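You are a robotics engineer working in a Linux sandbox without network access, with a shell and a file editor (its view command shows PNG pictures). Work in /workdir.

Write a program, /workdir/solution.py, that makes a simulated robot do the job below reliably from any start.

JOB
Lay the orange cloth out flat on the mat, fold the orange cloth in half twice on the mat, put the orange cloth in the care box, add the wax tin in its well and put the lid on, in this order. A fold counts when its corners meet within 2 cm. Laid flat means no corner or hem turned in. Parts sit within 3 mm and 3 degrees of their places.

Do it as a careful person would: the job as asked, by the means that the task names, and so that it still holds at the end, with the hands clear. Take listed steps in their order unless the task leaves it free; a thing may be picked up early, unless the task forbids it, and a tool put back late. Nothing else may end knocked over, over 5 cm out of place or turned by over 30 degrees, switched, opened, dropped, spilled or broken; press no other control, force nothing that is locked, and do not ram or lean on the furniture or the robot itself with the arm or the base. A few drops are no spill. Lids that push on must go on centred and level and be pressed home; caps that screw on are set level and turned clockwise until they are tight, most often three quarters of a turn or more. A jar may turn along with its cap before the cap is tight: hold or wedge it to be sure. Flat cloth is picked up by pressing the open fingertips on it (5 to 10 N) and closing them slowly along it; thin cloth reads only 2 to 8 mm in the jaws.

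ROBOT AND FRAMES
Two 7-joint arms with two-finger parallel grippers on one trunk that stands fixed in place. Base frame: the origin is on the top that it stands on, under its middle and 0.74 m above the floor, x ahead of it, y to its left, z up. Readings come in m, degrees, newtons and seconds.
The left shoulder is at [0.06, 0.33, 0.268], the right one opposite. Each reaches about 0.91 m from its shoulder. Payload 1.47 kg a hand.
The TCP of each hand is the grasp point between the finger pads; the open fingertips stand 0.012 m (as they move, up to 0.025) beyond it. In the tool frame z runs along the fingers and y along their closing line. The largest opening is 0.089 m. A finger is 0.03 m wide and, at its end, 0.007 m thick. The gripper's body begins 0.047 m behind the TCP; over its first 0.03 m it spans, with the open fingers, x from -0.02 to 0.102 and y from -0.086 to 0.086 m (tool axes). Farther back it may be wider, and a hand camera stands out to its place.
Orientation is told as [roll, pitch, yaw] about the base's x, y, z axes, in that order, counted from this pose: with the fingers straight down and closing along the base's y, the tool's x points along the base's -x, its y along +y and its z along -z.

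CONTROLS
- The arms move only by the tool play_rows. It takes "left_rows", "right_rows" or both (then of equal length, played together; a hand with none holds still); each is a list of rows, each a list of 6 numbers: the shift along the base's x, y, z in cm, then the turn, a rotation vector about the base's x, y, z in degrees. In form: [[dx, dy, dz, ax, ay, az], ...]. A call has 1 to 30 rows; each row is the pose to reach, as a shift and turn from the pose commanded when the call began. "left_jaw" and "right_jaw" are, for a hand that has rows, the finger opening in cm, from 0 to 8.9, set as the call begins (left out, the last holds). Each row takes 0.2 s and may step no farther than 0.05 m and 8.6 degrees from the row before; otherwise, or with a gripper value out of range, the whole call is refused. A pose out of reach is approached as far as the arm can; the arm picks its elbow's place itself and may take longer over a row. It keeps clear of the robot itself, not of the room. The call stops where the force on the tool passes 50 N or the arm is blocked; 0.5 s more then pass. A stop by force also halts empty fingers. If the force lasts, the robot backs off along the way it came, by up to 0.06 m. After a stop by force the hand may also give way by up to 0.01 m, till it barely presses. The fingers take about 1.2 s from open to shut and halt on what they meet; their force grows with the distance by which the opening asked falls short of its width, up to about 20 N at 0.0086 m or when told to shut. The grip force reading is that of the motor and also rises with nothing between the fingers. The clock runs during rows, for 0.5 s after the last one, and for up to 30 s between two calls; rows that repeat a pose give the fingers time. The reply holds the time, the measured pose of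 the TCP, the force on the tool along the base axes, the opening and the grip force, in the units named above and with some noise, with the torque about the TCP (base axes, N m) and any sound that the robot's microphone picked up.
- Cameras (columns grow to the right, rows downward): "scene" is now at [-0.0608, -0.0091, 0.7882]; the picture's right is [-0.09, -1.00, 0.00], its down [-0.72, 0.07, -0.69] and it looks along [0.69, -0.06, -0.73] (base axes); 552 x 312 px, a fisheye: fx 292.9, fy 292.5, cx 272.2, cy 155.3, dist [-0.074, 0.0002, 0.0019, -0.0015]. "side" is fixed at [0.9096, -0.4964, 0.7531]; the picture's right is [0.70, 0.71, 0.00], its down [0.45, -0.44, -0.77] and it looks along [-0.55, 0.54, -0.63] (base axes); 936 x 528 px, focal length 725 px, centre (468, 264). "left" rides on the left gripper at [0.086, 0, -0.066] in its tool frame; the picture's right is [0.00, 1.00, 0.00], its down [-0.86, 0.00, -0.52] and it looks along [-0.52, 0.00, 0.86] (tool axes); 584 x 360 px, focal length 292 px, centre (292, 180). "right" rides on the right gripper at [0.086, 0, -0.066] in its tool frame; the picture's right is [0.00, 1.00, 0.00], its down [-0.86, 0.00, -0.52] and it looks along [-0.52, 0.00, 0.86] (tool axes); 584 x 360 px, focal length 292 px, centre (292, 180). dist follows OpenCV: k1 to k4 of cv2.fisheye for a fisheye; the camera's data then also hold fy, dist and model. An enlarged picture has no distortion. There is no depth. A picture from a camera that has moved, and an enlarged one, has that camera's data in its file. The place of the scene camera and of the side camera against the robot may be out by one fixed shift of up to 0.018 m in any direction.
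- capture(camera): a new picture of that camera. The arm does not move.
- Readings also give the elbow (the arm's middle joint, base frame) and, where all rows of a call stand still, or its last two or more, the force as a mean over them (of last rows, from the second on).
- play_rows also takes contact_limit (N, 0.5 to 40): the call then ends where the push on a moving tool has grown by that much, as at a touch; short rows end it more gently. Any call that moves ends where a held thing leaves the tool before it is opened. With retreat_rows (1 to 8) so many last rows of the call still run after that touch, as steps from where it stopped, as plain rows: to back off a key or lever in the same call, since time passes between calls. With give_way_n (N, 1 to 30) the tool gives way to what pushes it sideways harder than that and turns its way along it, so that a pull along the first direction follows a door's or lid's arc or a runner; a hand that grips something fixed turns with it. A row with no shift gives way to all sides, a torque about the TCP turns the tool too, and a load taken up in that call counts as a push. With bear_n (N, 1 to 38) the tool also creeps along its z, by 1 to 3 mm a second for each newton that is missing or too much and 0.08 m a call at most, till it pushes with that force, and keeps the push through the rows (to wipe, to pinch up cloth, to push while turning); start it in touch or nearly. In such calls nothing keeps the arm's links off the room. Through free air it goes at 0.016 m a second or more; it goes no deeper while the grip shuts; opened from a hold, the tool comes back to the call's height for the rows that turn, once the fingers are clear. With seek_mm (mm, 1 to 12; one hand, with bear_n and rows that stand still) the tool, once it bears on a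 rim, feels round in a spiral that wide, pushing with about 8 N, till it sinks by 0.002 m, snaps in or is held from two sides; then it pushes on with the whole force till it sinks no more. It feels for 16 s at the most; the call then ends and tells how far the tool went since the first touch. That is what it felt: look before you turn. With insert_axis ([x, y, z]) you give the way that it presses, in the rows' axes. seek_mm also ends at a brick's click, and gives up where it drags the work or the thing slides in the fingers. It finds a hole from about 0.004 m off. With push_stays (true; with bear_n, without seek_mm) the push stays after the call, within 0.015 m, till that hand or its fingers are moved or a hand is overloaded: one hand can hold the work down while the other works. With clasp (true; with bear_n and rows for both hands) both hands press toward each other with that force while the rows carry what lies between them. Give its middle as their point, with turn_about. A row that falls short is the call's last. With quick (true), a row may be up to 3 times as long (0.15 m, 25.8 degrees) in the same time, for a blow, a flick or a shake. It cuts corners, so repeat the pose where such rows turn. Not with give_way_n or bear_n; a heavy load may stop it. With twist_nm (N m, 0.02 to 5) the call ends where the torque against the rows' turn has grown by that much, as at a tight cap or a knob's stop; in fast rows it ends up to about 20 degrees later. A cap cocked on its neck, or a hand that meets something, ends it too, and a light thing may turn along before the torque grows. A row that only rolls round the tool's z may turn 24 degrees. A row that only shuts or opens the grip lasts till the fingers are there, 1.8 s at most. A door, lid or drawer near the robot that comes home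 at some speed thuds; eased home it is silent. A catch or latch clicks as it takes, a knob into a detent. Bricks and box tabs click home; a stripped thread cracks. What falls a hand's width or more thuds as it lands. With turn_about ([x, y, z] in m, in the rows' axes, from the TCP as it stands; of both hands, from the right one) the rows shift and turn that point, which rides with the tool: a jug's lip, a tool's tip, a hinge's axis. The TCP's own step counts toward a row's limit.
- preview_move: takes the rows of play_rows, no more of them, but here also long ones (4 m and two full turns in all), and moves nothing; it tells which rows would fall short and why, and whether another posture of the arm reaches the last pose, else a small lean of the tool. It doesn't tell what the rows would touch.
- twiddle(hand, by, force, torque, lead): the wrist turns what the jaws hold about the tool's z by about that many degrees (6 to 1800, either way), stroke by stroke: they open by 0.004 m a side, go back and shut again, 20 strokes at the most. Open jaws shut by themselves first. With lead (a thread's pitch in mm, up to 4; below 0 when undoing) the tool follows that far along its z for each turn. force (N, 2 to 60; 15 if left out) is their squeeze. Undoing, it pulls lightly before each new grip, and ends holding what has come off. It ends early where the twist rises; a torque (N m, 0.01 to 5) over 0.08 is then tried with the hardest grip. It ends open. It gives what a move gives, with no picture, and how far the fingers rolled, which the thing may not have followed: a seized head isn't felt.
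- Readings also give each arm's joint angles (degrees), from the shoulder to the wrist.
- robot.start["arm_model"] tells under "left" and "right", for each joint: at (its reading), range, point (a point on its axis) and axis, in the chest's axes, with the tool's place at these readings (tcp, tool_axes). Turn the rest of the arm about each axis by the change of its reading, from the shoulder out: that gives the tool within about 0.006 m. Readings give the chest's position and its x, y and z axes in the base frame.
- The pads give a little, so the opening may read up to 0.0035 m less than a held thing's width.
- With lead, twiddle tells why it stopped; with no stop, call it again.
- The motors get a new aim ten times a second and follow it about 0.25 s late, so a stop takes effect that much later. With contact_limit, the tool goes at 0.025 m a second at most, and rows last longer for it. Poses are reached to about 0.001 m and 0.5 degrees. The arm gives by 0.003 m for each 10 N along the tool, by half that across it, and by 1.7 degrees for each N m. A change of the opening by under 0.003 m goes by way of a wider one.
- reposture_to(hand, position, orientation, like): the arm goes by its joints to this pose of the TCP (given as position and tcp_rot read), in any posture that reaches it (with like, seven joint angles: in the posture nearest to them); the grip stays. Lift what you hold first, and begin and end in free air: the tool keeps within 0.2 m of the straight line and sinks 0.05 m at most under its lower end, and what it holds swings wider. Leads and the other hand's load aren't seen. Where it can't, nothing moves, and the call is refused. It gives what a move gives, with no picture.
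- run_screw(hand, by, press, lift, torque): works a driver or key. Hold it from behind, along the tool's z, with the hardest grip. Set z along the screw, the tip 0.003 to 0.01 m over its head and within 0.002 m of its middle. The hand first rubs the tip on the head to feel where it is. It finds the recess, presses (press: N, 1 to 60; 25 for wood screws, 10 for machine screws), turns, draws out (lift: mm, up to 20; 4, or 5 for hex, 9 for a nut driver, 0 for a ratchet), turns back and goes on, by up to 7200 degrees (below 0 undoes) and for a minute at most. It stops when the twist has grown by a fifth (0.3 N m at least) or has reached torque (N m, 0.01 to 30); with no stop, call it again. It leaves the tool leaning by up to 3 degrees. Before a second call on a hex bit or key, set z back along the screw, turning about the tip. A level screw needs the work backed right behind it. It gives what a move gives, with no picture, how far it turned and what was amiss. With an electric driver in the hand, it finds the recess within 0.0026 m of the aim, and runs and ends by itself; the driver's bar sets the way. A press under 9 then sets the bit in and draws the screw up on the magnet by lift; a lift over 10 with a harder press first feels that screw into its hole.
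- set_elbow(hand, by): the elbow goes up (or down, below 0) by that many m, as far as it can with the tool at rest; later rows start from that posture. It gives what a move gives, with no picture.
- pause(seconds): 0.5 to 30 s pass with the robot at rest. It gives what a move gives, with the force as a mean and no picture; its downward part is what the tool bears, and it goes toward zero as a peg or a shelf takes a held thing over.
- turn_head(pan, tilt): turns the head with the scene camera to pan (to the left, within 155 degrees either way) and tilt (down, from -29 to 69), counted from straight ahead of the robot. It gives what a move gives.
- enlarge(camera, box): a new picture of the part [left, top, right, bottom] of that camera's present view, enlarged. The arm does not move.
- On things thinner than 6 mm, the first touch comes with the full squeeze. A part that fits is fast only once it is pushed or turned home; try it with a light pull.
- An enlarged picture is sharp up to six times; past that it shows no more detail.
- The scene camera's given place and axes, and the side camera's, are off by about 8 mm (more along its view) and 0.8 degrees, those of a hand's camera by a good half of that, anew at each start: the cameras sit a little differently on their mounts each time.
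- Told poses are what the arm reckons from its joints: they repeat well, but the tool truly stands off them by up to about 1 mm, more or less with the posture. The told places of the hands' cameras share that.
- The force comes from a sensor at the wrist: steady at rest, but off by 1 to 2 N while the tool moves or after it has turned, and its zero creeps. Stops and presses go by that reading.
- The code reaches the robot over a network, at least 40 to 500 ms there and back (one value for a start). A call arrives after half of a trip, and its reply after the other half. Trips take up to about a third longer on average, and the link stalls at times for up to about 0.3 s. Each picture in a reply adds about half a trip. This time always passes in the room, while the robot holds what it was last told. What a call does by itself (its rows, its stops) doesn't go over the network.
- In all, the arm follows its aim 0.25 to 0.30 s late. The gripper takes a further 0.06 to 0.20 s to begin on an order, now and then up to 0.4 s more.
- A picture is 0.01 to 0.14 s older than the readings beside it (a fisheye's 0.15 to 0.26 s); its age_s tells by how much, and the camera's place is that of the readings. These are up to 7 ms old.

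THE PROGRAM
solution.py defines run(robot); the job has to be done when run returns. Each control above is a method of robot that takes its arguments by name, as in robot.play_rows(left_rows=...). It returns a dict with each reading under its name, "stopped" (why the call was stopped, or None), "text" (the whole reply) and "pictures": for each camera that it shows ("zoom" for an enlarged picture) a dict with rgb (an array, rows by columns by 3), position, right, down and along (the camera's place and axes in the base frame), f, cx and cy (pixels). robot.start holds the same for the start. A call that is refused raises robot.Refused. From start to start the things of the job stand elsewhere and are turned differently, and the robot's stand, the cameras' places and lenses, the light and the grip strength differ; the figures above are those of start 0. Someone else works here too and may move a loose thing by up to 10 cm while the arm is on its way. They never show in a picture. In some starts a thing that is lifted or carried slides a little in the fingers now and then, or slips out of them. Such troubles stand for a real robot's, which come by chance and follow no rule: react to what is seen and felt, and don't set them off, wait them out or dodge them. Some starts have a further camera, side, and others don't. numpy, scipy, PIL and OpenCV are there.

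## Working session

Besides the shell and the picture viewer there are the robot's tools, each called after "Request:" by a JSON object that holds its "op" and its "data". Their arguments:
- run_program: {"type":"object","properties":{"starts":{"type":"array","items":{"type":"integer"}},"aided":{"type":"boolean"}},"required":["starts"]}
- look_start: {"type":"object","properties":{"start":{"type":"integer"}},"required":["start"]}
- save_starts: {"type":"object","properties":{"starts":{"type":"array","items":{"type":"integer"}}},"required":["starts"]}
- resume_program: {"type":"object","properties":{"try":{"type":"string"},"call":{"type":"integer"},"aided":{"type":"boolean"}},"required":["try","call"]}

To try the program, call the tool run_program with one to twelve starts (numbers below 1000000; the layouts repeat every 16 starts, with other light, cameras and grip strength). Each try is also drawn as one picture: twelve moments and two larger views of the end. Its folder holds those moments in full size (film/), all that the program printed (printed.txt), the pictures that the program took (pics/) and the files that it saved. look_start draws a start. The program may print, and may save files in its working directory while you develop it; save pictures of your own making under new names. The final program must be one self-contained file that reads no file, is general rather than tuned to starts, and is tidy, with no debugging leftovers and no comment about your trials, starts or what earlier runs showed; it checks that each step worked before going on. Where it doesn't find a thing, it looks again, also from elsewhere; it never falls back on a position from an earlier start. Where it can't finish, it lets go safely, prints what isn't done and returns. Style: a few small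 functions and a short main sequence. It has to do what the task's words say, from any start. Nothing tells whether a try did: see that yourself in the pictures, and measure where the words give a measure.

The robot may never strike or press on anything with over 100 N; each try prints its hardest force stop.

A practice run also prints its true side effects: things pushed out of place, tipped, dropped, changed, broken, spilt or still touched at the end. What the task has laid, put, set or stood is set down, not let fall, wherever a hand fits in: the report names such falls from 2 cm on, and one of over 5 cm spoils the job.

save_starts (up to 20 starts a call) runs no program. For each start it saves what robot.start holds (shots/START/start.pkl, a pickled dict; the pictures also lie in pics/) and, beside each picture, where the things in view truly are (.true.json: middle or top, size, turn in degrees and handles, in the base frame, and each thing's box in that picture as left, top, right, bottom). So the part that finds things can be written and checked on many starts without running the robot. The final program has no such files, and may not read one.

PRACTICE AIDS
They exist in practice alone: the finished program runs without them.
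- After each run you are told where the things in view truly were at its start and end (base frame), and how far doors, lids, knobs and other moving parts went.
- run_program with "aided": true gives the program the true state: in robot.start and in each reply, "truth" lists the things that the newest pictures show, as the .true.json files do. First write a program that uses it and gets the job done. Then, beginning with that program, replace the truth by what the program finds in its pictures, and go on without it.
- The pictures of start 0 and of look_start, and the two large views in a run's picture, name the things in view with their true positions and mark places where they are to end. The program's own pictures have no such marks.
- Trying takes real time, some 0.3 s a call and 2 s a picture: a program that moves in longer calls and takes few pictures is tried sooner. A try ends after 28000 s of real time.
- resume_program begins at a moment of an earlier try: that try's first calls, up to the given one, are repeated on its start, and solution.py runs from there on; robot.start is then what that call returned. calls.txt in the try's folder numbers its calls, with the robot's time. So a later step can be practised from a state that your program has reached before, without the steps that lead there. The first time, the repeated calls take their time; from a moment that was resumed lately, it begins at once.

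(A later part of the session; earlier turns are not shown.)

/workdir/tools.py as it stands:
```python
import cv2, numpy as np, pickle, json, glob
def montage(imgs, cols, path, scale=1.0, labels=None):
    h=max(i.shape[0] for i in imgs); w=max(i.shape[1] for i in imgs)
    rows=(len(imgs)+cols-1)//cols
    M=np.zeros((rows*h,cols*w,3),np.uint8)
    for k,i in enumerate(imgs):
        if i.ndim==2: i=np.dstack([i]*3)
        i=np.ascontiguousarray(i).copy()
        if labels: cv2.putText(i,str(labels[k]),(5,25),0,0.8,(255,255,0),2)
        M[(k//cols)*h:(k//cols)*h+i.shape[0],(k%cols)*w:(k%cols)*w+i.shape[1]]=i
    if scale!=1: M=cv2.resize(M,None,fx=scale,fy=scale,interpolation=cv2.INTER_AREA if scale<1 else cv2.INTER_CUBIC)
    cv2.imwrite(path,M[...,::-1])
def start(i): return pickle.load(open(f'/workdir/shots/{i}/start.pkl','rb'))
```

```bash
cd /workdir && cat fin/f_parts.py && cat src/f2.py && cat dbg.py && cat mont.py && cat tr.py && ls
```

```text
# ---------------------------------------------------------------- tin and lid

WELL, BOX_FLOOR = np.array([.0673, .0963]), .005
TIN_GRIP, TIN_ROLL = .01, 14
KNOB_TOP, KNOB_WIDTH, PLUG_DEPTH = .039, .027, .005


def in_reach(hand, pose):
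    return (.175 < stretch(hand, *pose) < .62
            and abs(wrap(split(pose[1])[0] - bearing(hand, pose[0]))) < 140)


def is_clear(rig, hand, pose):
    """Whether the arm gets down to a pose without meeting the robot itself."""
    rotation = np.degrees(swing(rig.axes(hand), pose[1]))
    rows = [[*100 * (pose[0] + rise * UP - rig.position(hand)), *rotation] for rise in (.12, 0)]
    return 'every row is in reach' in rig.robot.preview_move(**{hand + '_rows': np.round(rows, 2).tolist()})['text']


def grasps(hand, tip, width, pitches):
    """Poses of the tool that close level on an upright round thing, the plainest first."""
    for pitch in pitches:
        for twist in (0, -30, 30, -60, 60, -90, 90):
            pose = tip_pose(tip, hand_down(bearing(hand, tip) + twist, pitch), width)
            if in_reach(hand, pose):
                yield pose


def take(rig, hand, thing, pose, width):
    """Grips the thing at a pose, unless a last look shows that it has moved; tells whether it is held."""
    seen = thing.pose.copy()
    rig.travel({hand: (pose[0] + .1 * UP, pose[1])}, WIDE)
    if thing.round and (not sight(thing, rig.view(hand), seen[:2]) or norm(thing.xy - seen[:2]) > .008):
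        return False
    thing.pose = seen
    blocked = rig.move({hand: [(pose[0] + .03 * UP, pose[1])]}, .03, jaw=width + .03) \
        or rig.move({hand: [pose]}, .01, contact_limit=8)
    if not blocked:
        rig.hold([hand], 2, jaw=width + .004)
        rig.hold([hand], 4, jaw=0)
    if blocked or not holds(rig, hand, width):
        let_go(rig, [hand], width + .03)
        return False
    return True


def holds(rig, hand, width):
    return -.007 < rig.opening(hand) - width < .004


def carry(rig, hand, pose, height, width):
    """Takes a held thing, lifted by a height, to above a pose."""
    level = max(rig.position(hand)[2] + .03, pose[0][2] + height)
    rig.move({hand: [(at(rig.position(hand), level), rig.axes(hand))]}, .025)
    rig.travel({hand: (at(pose[0], level), pose[1])}, step=.035)
    if not holds(rig, hand, width):
        raise Trouble('a carried thing slipped out')


def set_down(rig, hand, pose):
    """Lowers a held thing to a pose, the last part by feel."""
    rig.move({hand: [(pose[0] + .015 * UP, pose[1])]}, .02)
    rig.move({hand: [pose]}, .004, contact_limit=4)


def rub_home(rig, hand, home, force):
    """Presses on a part and rubs it round in growing circles until the fingertips are down at a height."""
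    for radius in (.002, .0035, .006, None):
        press(rig, [hand], force)
        log('   rub', radius, rig.tip(hand)[2] - home, rig.force(hand))
        if rig.tip(hand)[2] < home + .002 or radius is None:
            return rig.tip(hand)[2] < home + .002
        rows = [[*100 * radius * way(side), 0, 0, 0, 0] for side in range(0, 361, 30)] + [STILL]
        rig.command({hand: rows}, bear_n=force)


def well_poses(box, pitch):
    """Poses that hold the tin over its well, rolled so that the outer finger clears the box's wall."""
    roll = leaning(TIN_ROLL, box.yaw)
    foot = at(box.point(WELL + OFF), BOX_FLOOR + .002 + .023 * np.sin(np.radians(TIN_ROLL)))
    poses = [tip_pose(foot + roll @ UP * (.032 - TIN_GRIP), roll @ hand_down(box.yaw + side, pitch), .046)
             for side in (-90, 90)]
    return [pose for pose in poses if in_reach('left', pose)]


def tin_tip(tin, mat):
    return at(tin.xy, tin.top - TIN_GRIP + mat.top * (abs(mat.local(tin.xy)) < mat.half).all())


def hand_over_tin(rig, tin, mat):
    """The right hand stands the tin on the mat, where the left one reaches it."""
    find(rig, tin, .3, 'right')
    pitches = sorted(range(-40, 41, 5), key=abs)
    pose = next((pose for pose in grasps('right', tin_tip(tin, mat) - .006 * UP, .046, pitches)
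                 if is_clear(rig, 'right', pose)), None)
    if pose is None:
        raise Trouble('the wax tin is out of reach')
    if take(rig, 'right', tin, pose, .046):
        spot = mat.xy + .09 * unit(SHOULDER['right'] - mat.xy)
        spin = turn(np.radians(bearing('right', spot) - split(pose[1])[0]) * UP)
        goal = at(spot, mat.top - .002) + spin @ (pose[0] - at(tin.xy, 0)), spin @ pose[1]
        carry(rig, 'right', goal, .03, .046)
        set_down(rig, 'right', goal)
        let_go(rig, ['right'], .07)
        tin.pose[:2] = spot


def put_tin(rig, tin, box, mat):
    """One go at standing the tin in its well; tells whether it sits there."""
    if norm(tin.xy - box.point(WELL)) > .02:
        if tin.xy[1] < .02:
            hand_over_tin(rig, tin, mat)
            return False
        find(rig, box, .38)
        find(rig, tin, .3)
        plans = ((pose, goal) for pitch in sorted(range(-25, 26, 5), key=abs) for goal in well_poses(box, pitch)[:1]
                 for pose in grasps('left', tin_tip(tin, mat), .046, [pitch]) if is_clear(rig, 'left', pose))
        pose, goal = next(plans, (None, None))
        if pose is None:
            hand_over_tin(rig, tin, mat)
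            return False
        if not take(rig, 'left', tin, pose, .046):
            return False
        carry(rig, 'left', goal, .07, .046)
        set_down(rig, 'left', goal); st(rig, 'tin down', ['left']); log('   goal', goal[0] - rig.position('left')); rig.view('left'); sidezoom(rig, goal[0], .06)
        rig.hold(['left'], 3, jaw=.051); st(rig, 'tin open', ['left']); rig.view('left'); log(rig.robot.truth['wax tin'], rig.robot.truth['care box'])
        rig.shift(['left'], -.03 * goal[1][:, 2], .07 * UP - .03 * goal[1][:, 2], step=.02)
        tin.pose[:2] = box.point(WELL)
    home = BOX_FLOOR + tin.top
    axes = leaned('left', at(tin.xy, home), hand_down(split(rig.axes('left'))[0]))
    rig.travel({'left': tip_pose(at(tin.xy, .1), axes, 0)}, 0)
    rig.hold(['left'], 2)
    rig.move({'left': [tip_pose(at(tin.xy, home + .012), axes, 0)]}, .02)
    rig.move({'left': [tip_pose(at(tin.xy, home), axes, 0)]}, .004, contact_limit=3)
    seated = rub_home(rig, 'left', home, 5)
    rig.shift(['left'], .1 * UP)
    return seated


def read_lid(lid, view):
    """Turns the lid's frame so that its large lettering is at the front, like the box's."""
    x, y = np.meshgrid(np.arange(-.07, .07, .001), np.arange(.055, .1, .001))
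    grey = view.rgb.mean(2).astype(np.float32)
    ink = [sample(cv2.blur(grey, (9, 9)) - grey, view.project(at(lid.point(np.dstack([x, side * y])), lid.top))).std()
           for side in (-1, 1)]
    log('   ink', ink)
    lid.pose[2] += 180 * (ink[1] > ink[0])


def put_lid(rig, lid, box):
    """One go at putting the lid on; tells whether it sits."""
    find(rig, box, .38)
    read_lid(lid, find(rig, lid, .42))
    spin = turn(np.radians(box.yaw - lid.yaw) * UP)
    tip = at(lid.xy, KNOB_TOP - .018)
    plans = []
    for pitch in sorted(range(-30, 31, 5), key=abs):
        for twist in range(-135, 136, 15):
            pose = tip_pose(tip, hand_down(bearing('left', tip) + twist, pitch), KNOB_WIDTH)
            goal = at(box.xy, box.top - PLUG_DEPTH) + spin @ (pose[0] - at(lid.xy, 0)), spin @ pose[1]
            if in_reach('left', pose) and in_reach('left', goal):
                plans.append((abs(pitch) + .05 * max(abs(twist), abs(wrap(split(goal[1])[0] - bearing('left', box.xy)))), pose, goal))
    if not plans:
        raise Trouble('the lid is out of reach')
    _, pose, goal = min(plans, key=lambda plan: plan[0])
    log('   lid plan', split(pose[1]), split(goal[1]), lid.pose - true_pose(rig, lid), box.pose - true_pose(rig, box))
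    if not take(rig, 'left', lid, pose, KNOB_WIDTH):
        return False
    st(rig, 'lid held', ['left']); rig.view('left')
    carry(rig, 'left', goal, .03, KNOB_WIDTH); st(rig, 'lid over', ['left']); rig.view('left'); sidezoom(rig, goal[0], .13); log(rig.robot.truth['box lid'])
    set_down(rig, 'left', goal); st(rig, 'lid down', ['left']); log('   goal', goal[0] - rig.position('left'))
    seated = rub_home(rig, 'left', tip[2] + box.top - PLUG_DEPTH, 6)
    let_go(rig, ['left'], .06); sidezoom(rig, goal[0], .13)
    return seated


OFF=np.array([.001,0])
def run(robot):
    rig=Rig(Spy(robot)); mat,box,lid,tin=make_things()
    survey(rig,mat,[box,lid,tin])
    for t in (mat,box,lid,tin): log(t.name,t.pose-true_pose(rig,t))
    for k in range(4):
        try:
            ok=put_tin(rig,tin,box,mat); log('put_tin',ok,rig.state['clock'])
            if ok: break
        except Trouble as e: log('TROUBLE',e); let_go(rig,HANDS,.07)
    try: log('put_lid',put_lid(rig,lid,box),rig.state['clock'])
    except Trouble as e: log('TROUBLE',e)
    rig.look('left',box.xy,.42); log(rig.robot.truth['box lid'],rig.robot.truth['care box'])
import sys,cv2,glob,os,numpy as np
# usage: dbg.py runprefix size [pattern] [starts]
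pre=sys.argv[1]; S=int(sys.argv[2]); pat=sys.argv[3] if len(sys.argv)>3 else 'dbg_*.png'
ds=sorted(glob.glob(f'/workdir/runs/{pre}_start*'),key=lambda d:int(d.split('start')[-1]))
if len(sys.argv)>4: ds=[d for d in ds if d.split('start')[-1] in sys.argv[4].split(',')]
rows=[]
for d in ds:
    ims=[cv2.resize(cv2.imread(f),(S,S),interpolation=cv2.INTER_AREA) for p in pat.split(',') for f in sorted(glob.glob(d+'/'+p))]
    if ims: cv2.putText(ims[0],d.split('start')[-1],(3,18),0,.6,(0,255,255),2); rows.append(ims)
per=max(1,1950//S); lines=[[]]
for r in rows:
    if lines[-1] and len(lines[-1])+len(r)>per: lines.append([])
    for im in r:
        if len(lines[-1])==per: lines.append([])
        lines[-1].append(im)
n=max(len(l) for l in lines)
cv2.imwrite('/workdir/tmp/m.png',np.vstack([np.hstack(l+[np.zeros((S,S,3),np.uint8)]*(n-len(l))) for l in lines]))
import sys,cv2,glob,os
from tools import montage
# usage: mont.py cols scale files...
cols=int(sys.argv[1]); sc=float(sys.argv[2]); fs=[g for f in sys.argv[3:] for g in sorted(glob.glob(f))]
ims=[cv2.imread(f)[...,::-1] for f in fs]
h=min(i.shape[0] for i in ims) if os.environ.get('MINH') else 360
ims=[cv2.resize(i,None,fx=h/i.shape[0],fy=h/i.shape[0],interpolation=cv2.INTER_AREA) for i in ims]
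montage(ims,cols,'/workdir/tmp/m.png',sc,[os.path.basename(f)[:-4] for f in fs])
import sys
# tr.py run t0 t1 [hand]
r,t0,t1=sys.argv[1],float(sys.argv[2]),float(sys.argv[3]); h=sys.argv[4] if len(sys.argv)>4 else 'lr'
for l in open(f'/workdir/runs/{r}/trace.txt'):
    t,rest=l.split(' ',1)
    if t0<=float(t)<=t1:
        a=rest.strip().split(' | ')
        print(t,' | '.join(x.replace(', ',',') for x,k in zip(a,'lr') if k in h))
__pycache__
dbg.py
fin
mk.sh
mont.py
pics
runs
shots
solution.py
src
start0
tmp
tools.py
tr.py
```

```bash
cd /workdir && cat src/lib6.py && cat src/lib9.py && cat src/e16.py && cat src/e17.py; ls runs | tail -60
```

```text
SG=(('left',1),('right',-1))
def lay(b,cr,cl,O,es,toward,w=.06,pics=False,ins=.014):
    e=unit(cl-cr); th=ang(e); body=(1 if toward else -1)*u(th-90)[:2]
    pr,pl=cr+e*(w/2+ins)+body*.013,cl-e*(w/2+ins)+body*.013
    phis={'left':-90,'right':-90}
    if not pinch(b,{'left':(pl,th-90),'right':(pr,th-90)},w): release(b,SH); return
    if pics: b.cap('left');b.cap('right')
    n=u(es-90)[:2]; E=u(es)[:2]; d=-n if toward else n
    end=O+d*(.137 if toward else .19)-E*(0 if toward else .06); c=(pl+pr)/2; sp=np.linalg.norm(pl-pr); top=end-d*(.38 if toward else .33)
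    pair(b,[(v3(c+(top-c)*.25,.15),th,min(sp,.18)),(v3(top,.31),es,.165)],phis,.05)
    pair(b,[(v3(top,.31),es,.25)],phis,.007,contact_limit=1); sp=span(b)-.006; print('span',sp)
    K=((.37,.21),(.27,.18),(.16,.12),(.07,.06),(.0,.03)) if toward else ((.33,.25),(.25,.19),(.16,.13),(.07,.06),(0,.02))
    pair(b,[(v3(end-d*k,z),es,sp) for k,z in K],phis,.035)
    if toward:
        pair(b,[(v3(end,.018),es,sp-.012),(v3(end,.006),es,sp-.036)],phis,.008)
        if pics: b.cap('left');b.cap('right')
        press(b,SH,8); st(b,'down')
        both(b,SH,{h:[r[:2]+[-.3*((k+1)/8)**2]+r[3:] for k,r in enumerate(slide(sg*E*.06+d*.004,8))] for h,sg in SG},jaw=w,bear_n=8); st(b,'open')
    else: both(b,SH,{h:slide(sg*E*.03,4) for h,sg in SG},jaw=.04)
    rise(b,SH)
def fold1(b,mr,ml,O,es,w=.06):
    e=unit(ml-mr); th=ang(e); pr,pl=mr+e*.016,ml-e*.016; phis={'left':0,'right':0}
    if not pinch(b,{'left':(pl,th+phis['left']),'right':(pr,th+phis['right'])},w): release(b,SH); return
    b.cap('left');b.cap('right')
    c=(pl+pr)/2; sp=np.linalg.norm(pl-pr); d=u(es-90)[:2]; end=O+d*.1-u(es)[:2]*.0
    pair(b,[(v3(c,.09),th,sp),(v3(c-d*.04,.16),th,sp),(v3(end-d*.21,.18),es,sp)],phis,.035); own(b,'hang')
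    pair(b,[(v3(end-d*k,z),es,sp,r) for k,z,r in ((.2,.135,-5),(.13,.1,-15),(.06,.05,-25),(0,.016,-30))],phis,.03); sidezoom(b,v3(O+d*.03,.03),.13); own(b,'down'); st(b,'down')
    both(b,SH,[Z]*2,jaw=.018)
    go(b,{h:[(b.p(h)+v3(d*.04,.015),None),(b.p(h)+v3(d*.045,.08),None)] for h in SH},step=.02); sidezoom(b,v3(O+d*.03,.03),.13)
def pinchR(b,G,w=.06,F=9):
    """G: hand -> (fingertip middle xy, R)"""
    def at(p,R,gap): return v3(p,.0045+gap+abs(R[2,0])*.015)-R[:,2]*ext(w)
    b.travel({h:(at(p,R,.06),R) for h,(p,R) in G.items()},jaw={h:w for h in G},step=.05)
    b.line({h:[(at(p,R,.003),R)] for h,(p,R) in G.items()},step=.025)
    press(b,G,F); z=[(float(b.p(h)[2]),b.st[h+'_contact_force'][2]) for h in G]; t0=b.st['clock']
    both(b,G,[Z]*4,jaw=0,bear_n=F)
    print('  pinch',z,'->',[(float(b.p(h)[2]),b.st[h+'_contact_force'],b.st[h+'_opening']) for h in G],round(b.st['clock']-t0,1))
    return all(b.st[h+'_opening']>.001 for h in G)
def carry(b,keys,d,step=.03,**kw):
    """move the held line rigidly: keys (xy of its middle, height, roll with fingers toward d)"""
    T={h:tip(b,h) for h in SH}; c0=(T['left']+T['right'])/2; R0_={h:b.R(h) for h in SH}; way={h:[] for h in SH}
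    for c,z,r in keys:
        for h in SH:
            R=Rot.from_rotvec(np.radians(r)*u(ang(d)-90)).as_matrix()@R0_[h]
            way[h].append((T[h]-c0+v3(c,z)-R[:,2]*.025,R))
    return b.line(way,step=step,**kw)
def run(robot):
    b=B(robot); b.st=robot.play_rows(left_rows=[Z]); O=np.array([.325,.14]); es=90
    b.travel({'left':([.46,.2,.2],down(0))},step=.05)
    pinchR(b,{'right':([.3025,.14],down(180,15,0)),'left':([.424,.14],down(0,8,180))})
    b.cap('left'); b.cap('right')
    c=(tip(b,'left')+tip(b,'right'))[:2]/2; d=np.array([0,1.])
    carry(b,[(c,.06,0)],d); st(b,'up'); b.cap('left'); b.cap('right'); sidezoom(b,v3(c,.04),.12)
    end=c+d*.09
    carry(b,[(c-d*.03,.13,0),(end-d*.2,.17,0)],d); st(b,'hang'); sidezoom(b,v3(end-d*.2,.09),.12); own(b)
    carry(b,[(end-d*k,z,r) for k,z,r in ((.195,.13,-5),(.13,.1,-12),(.06,.05,-20),(0,.018,-25))],d); st(b,'down'); sidezoom(b,v3(c,.02),.12); own(b)
    both(b,SH,[Z]*2,jaw=.022)
    go(b,{h:[(b.p(h)+v3(d*.04,.015),None),(b.p(h)+v3(d*.045,.1),None)] for h in SH},step=.02); sidezoom(b,v3(c,.02),.12)
    b.travel({'right':(PARK['right'][0],down(0))},step=.05)
    shot(b,O)
def run(robot):
    b=B(robot); b.st=robot.play_rows(left_rows=[Z]); O=np.array([.325,.14]); es=90; h='left'
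    d=np.array([0,1.]); D=v3(d,0)
    q=b.p(h); b.line({h:[(q+UP*.07-D*.02,None),(q+UP*.19-D*.04,None)]},step=.03); st(b,'up'); sidezoom(b,q+UP*.1,.12); own(b)
    bay=np.array([.359,.505]); end=bay+d*.045; R=down(0)
    b.line({h:[(v3(end-d*k,z+.025),R) for k,z in ((.2,.2),(.15,.16),(.11,.125),(.05,.06),(0,.016))]},step=.025); st(b,'in'); sidezoom(b,v3(bay,.03),.12); own(b)
    both(b,[h],[Z]*2,jaw=.025); rise(b,[h],.1); sidezoom(b,v3(bay,.03),.12); own(b)
    top=look(b,bay,height=.4); debug(b,top,[])
007_start4
007_start9
008_start9
009_start9
010_start9
011_start9
012_start9
013_start9
014_start9
015_start9
016_start9
017_start9
018_start9
019_start9
020_start9
021_start9
022_start9
023_start0
023_start1
023_start10
023_start13
023_start14
023_start2
023_start3
023_start4
023_start5
023_start6
023_start7
023_start8
024_start9
025_start0
025_start12
025_start13
025_start2
025_start5
025_start7
026_start12
026_start13
026_start4
026_start5
026_start9
027_start0
027_start1
027_start12
027_start4
027_start5
027_start9
028_start5
029_start0
029_start1
029_start10
029_start11
029_start12
029_start13
029_start2
029_start3
029_start4
029_start5
029_start6
029_start9
```

```bash
cd /workdir && python3 dbg.py 029 215 'dbg_*.png' 0,1,2,3,4,5,6 && cp tmp/m.png tmp/m1.png && python3 dbg.py 029 215 'dbg_*.png' 9,10,11,12,13 && cp tmp/m.png tmp/m2.png; cat runs/029_start2/log.txt
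```

```text
   elbow left [-0.1051 -0.155 ] [-0.045, 0.176, 0.5] [-58.6, -48.7, -9.8, 123.5, -12.3, 84.3, 12.8]
   elbow left [-0.2049 -0.0152] [-0.117, 0.3909, 0.4989] [22.0, -49.0, 10.6, 123.4, 13.1, 84.6, -13.3]
mat [ 0.4037  0.0631 45.0512] [0.005664192035128406, -0.007566140236286268, -0.005552788110696251, -0.0016801150307973803, -0.0018914124915085386, -0.011453841843165924] [-0.2594 -0.1975]
   elbow left [-0.1482  0.0348] [-0.0812, 0.3329, 0.53] [-4.1, -38.0, -14.5, 137.1, -9.4, 80.1, 6.1]
   elbow right [-0.2559 -0.03  ] [-0.148, -0.4658, 0.432] [34.3, -66.6, 5.5, 134.3, 12.2, 87.3, -14.2]
#0 call 18 t 40 trail share 0.242
   own  [[0.123, -0.242, 0.001], [0.181, -0.156, 0.001], [0.136, -0.042, 0.001], [0.274, -0.172, 0.001]] 0.27 0.061
   elbow right [-0.1391 -0.089 ] [-0.0602, -0.4309, 0.521] [46.6, -41.3, 19.5, 167.2, 8.5, 76.7, -15.0]
   pinch [(array([ 0.1231, -0.2141,  0.0082]), [-0.3, 1.4, 9.7], 0.006)] 54.0
   elbow right [-0.172  -0.0139] [-0.1019, -0.3102, 0.517] [-10.7, -43.3, -10.9, 140.5, -7.7, 82.1, 2.5]
#1 call 35 t 78 trail share 0.177
   own  [[0.471, 0.164, 0.035], [0.505, 0.214, 0.013], [0.448, 0.088, 0.004], [0.569, 0.153, 0.004]] 0.19 0.075
   pinch [(array([0.4701, 0.1244, 0.0042]), [5.1, -2.0, 9.2], 0.0044)] 98.3
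#2 call 49 t 119 diagonal 1.6 share 0.361
   own  [[0.416, -0.048, 0.051], [0.353, 0.132, 0.004], [0.416, 0.191, 0.02], [0.397, 0.061, 0.022]] 0.38 0.051
   pinch [(array([0.4801, 0.2087, 0.0108]), [2.9, 0.6, 9.3], 0.0029), (array([ 0.4242, -0.0168,  0.0051]), [1.2, 1.4, 8.7], 0.0048)] 134.8
   STOP #56 139.8 stopped in row 9 (right hand): the force on the tool changed by as much as was asked; the commanded pose now lies on the row's lin
   span 0.22845610423957877 0.28979600489162466
   taut [(array([0.4447, 0.2281, 0.3074]), [-0.6, -0.3, 0.0], 0.0029), (array([0.2378, 0.0181, 0.3067]), [1.1, 0.7, -0.5], 0.0032)] 139.8
   elbow left [-0.1422 -0.0002] [-0.07, 0.355, 0.5351] [16.5, -36.1, 13.8, 121.8, 12.5, 67.8, -10.1]
#3 call 65 t 157 side 0.6 share 0.483
   own  [[0.459, -0.19, 0.017], [0.447, 0.059, 0.004], [0.676, 0.08, 0.008], [0.393, 0.045, 0.008]] 0.5 0.031
   pinch [(array([0.6526, 0.0547, 0.0059]), [-0.9, 1.2, 9.0], 0.0023), (array([0.428 , 0.023 , 0.0041]), [-0.5, 0.3, 9.0], 0.0)] 171.5
   elbow left [-0.141  -0.0019] [-0.0689, 0.355, 0.5349] [16.3, -35.9, 13.8, 121.5, 12.7, 68.3, -10.6]
#4 call 78 t 187 side 1.0 share 0.490
   own  [[0.439, -0.177, 0.036], [0.449, 0.059, 0.004], [0.677, 0.084, 0.011], [0.407, 0.063, 0.008]] 0.52 0.036
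   pinch [(array([0.4418, 0.0381, 0.0061]), [2.9, 1.0, 8.8], 0.0029), (array([ 0.429 , -0.1623,  0.0061]), [2.0, 2.1, 8.7], 0.0112)] 203.2
   STOP #85 207.2 stopped in row 3 (right hand): the force on the tool changed by as much as was asked; the commanded pose now lies on the row's lin
   span 0.19677685467684514 0.19883600554329894
   taut [(array([0.4098, 0.1954, 0.3033]), [-0.7, 0.0, 0.0], 0.0029), (array([0.2673, 0.0496, 0.3042]), [0.5, 0.2, -0.3], 0.0032)] 207.2
#5 call 91 t 220 hem -0.8 share 0.849
   own  [[0.485, -0.171, 0.003], [0.262, -0.005, 0.006], [0.474, 0.202, 0.004], [0.612, 0.035, 0.011]] 0.84 0.036
   quad [0.2979 0.2685 0.2731 0.2579] [0.003  0.0211 0.0019 0.0108]
   pinch [(array([0.4866, 0.1615, 0.0047]), [1.4, -1.4, 7.9], 0.0052), (array([ 0.3025, -0.02  ,  0.0044]), [2.8, -4.8, 9.4], 0.0032)] 235.0
   STOP #98 238.9 stopped in row 3 (right hand): the force on the tool changed by as much as was asked; the commanded pose now lies on the row's lin
   span 0.25448041817734585 0.26444876356058106
   taut [(array([0.4464, 0.2087, 0.3062]), [-0.6, 0.0, 0.0], 0.0023), (array([0.2563, 0.0178, 0.307 ]), [0.5, 0.4, -0.3], 0.0029)] 238.9
   elbow left [-0.1401  0.007 ] [-0.061, 0.3719, 0.5371] [23.0, -35.5, 9.6, 122.1, 8.7, 67.1, -7.2]
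#6 call 105 t 253 draw share 0.664
   own  [[0.316, -0.037, 0.011], [0.455, -0.196, -0.09], [0.66, 0.004, -0.104], [0.532, 0.156, 0.004]] 0.71 0.013
   quad [0.2944 0.2048 0.2954 0.1886] [0.008  0.0039 0.0045 0.0034]
   drawn [(array([0.3986, 0.2007, 0.0051]), [3.8, -4.1, 7.3], 0.0709), (array([0.2602, 0.0819, 0.0045]), [4.1, -4.9, 8.5], 0.0709)] 266.5
   STOP #111 267.6 stopped in row 3 (right hand): the held thing left the tool; the commanded pose is now the measured one
#7 call 115 t 275 FLAT share 1.016
   own  [[0.201, 0.069, 0.013], [0.395, -0.152, 0.004], [0.612, 0.046, 0.009], [0.412, 0.262, 0.004]] 1.0 0.014
   quad [0.2926 0.2996 0.2993 0.2985] [0.0028 0.0041 0.0032 0.0028]
```

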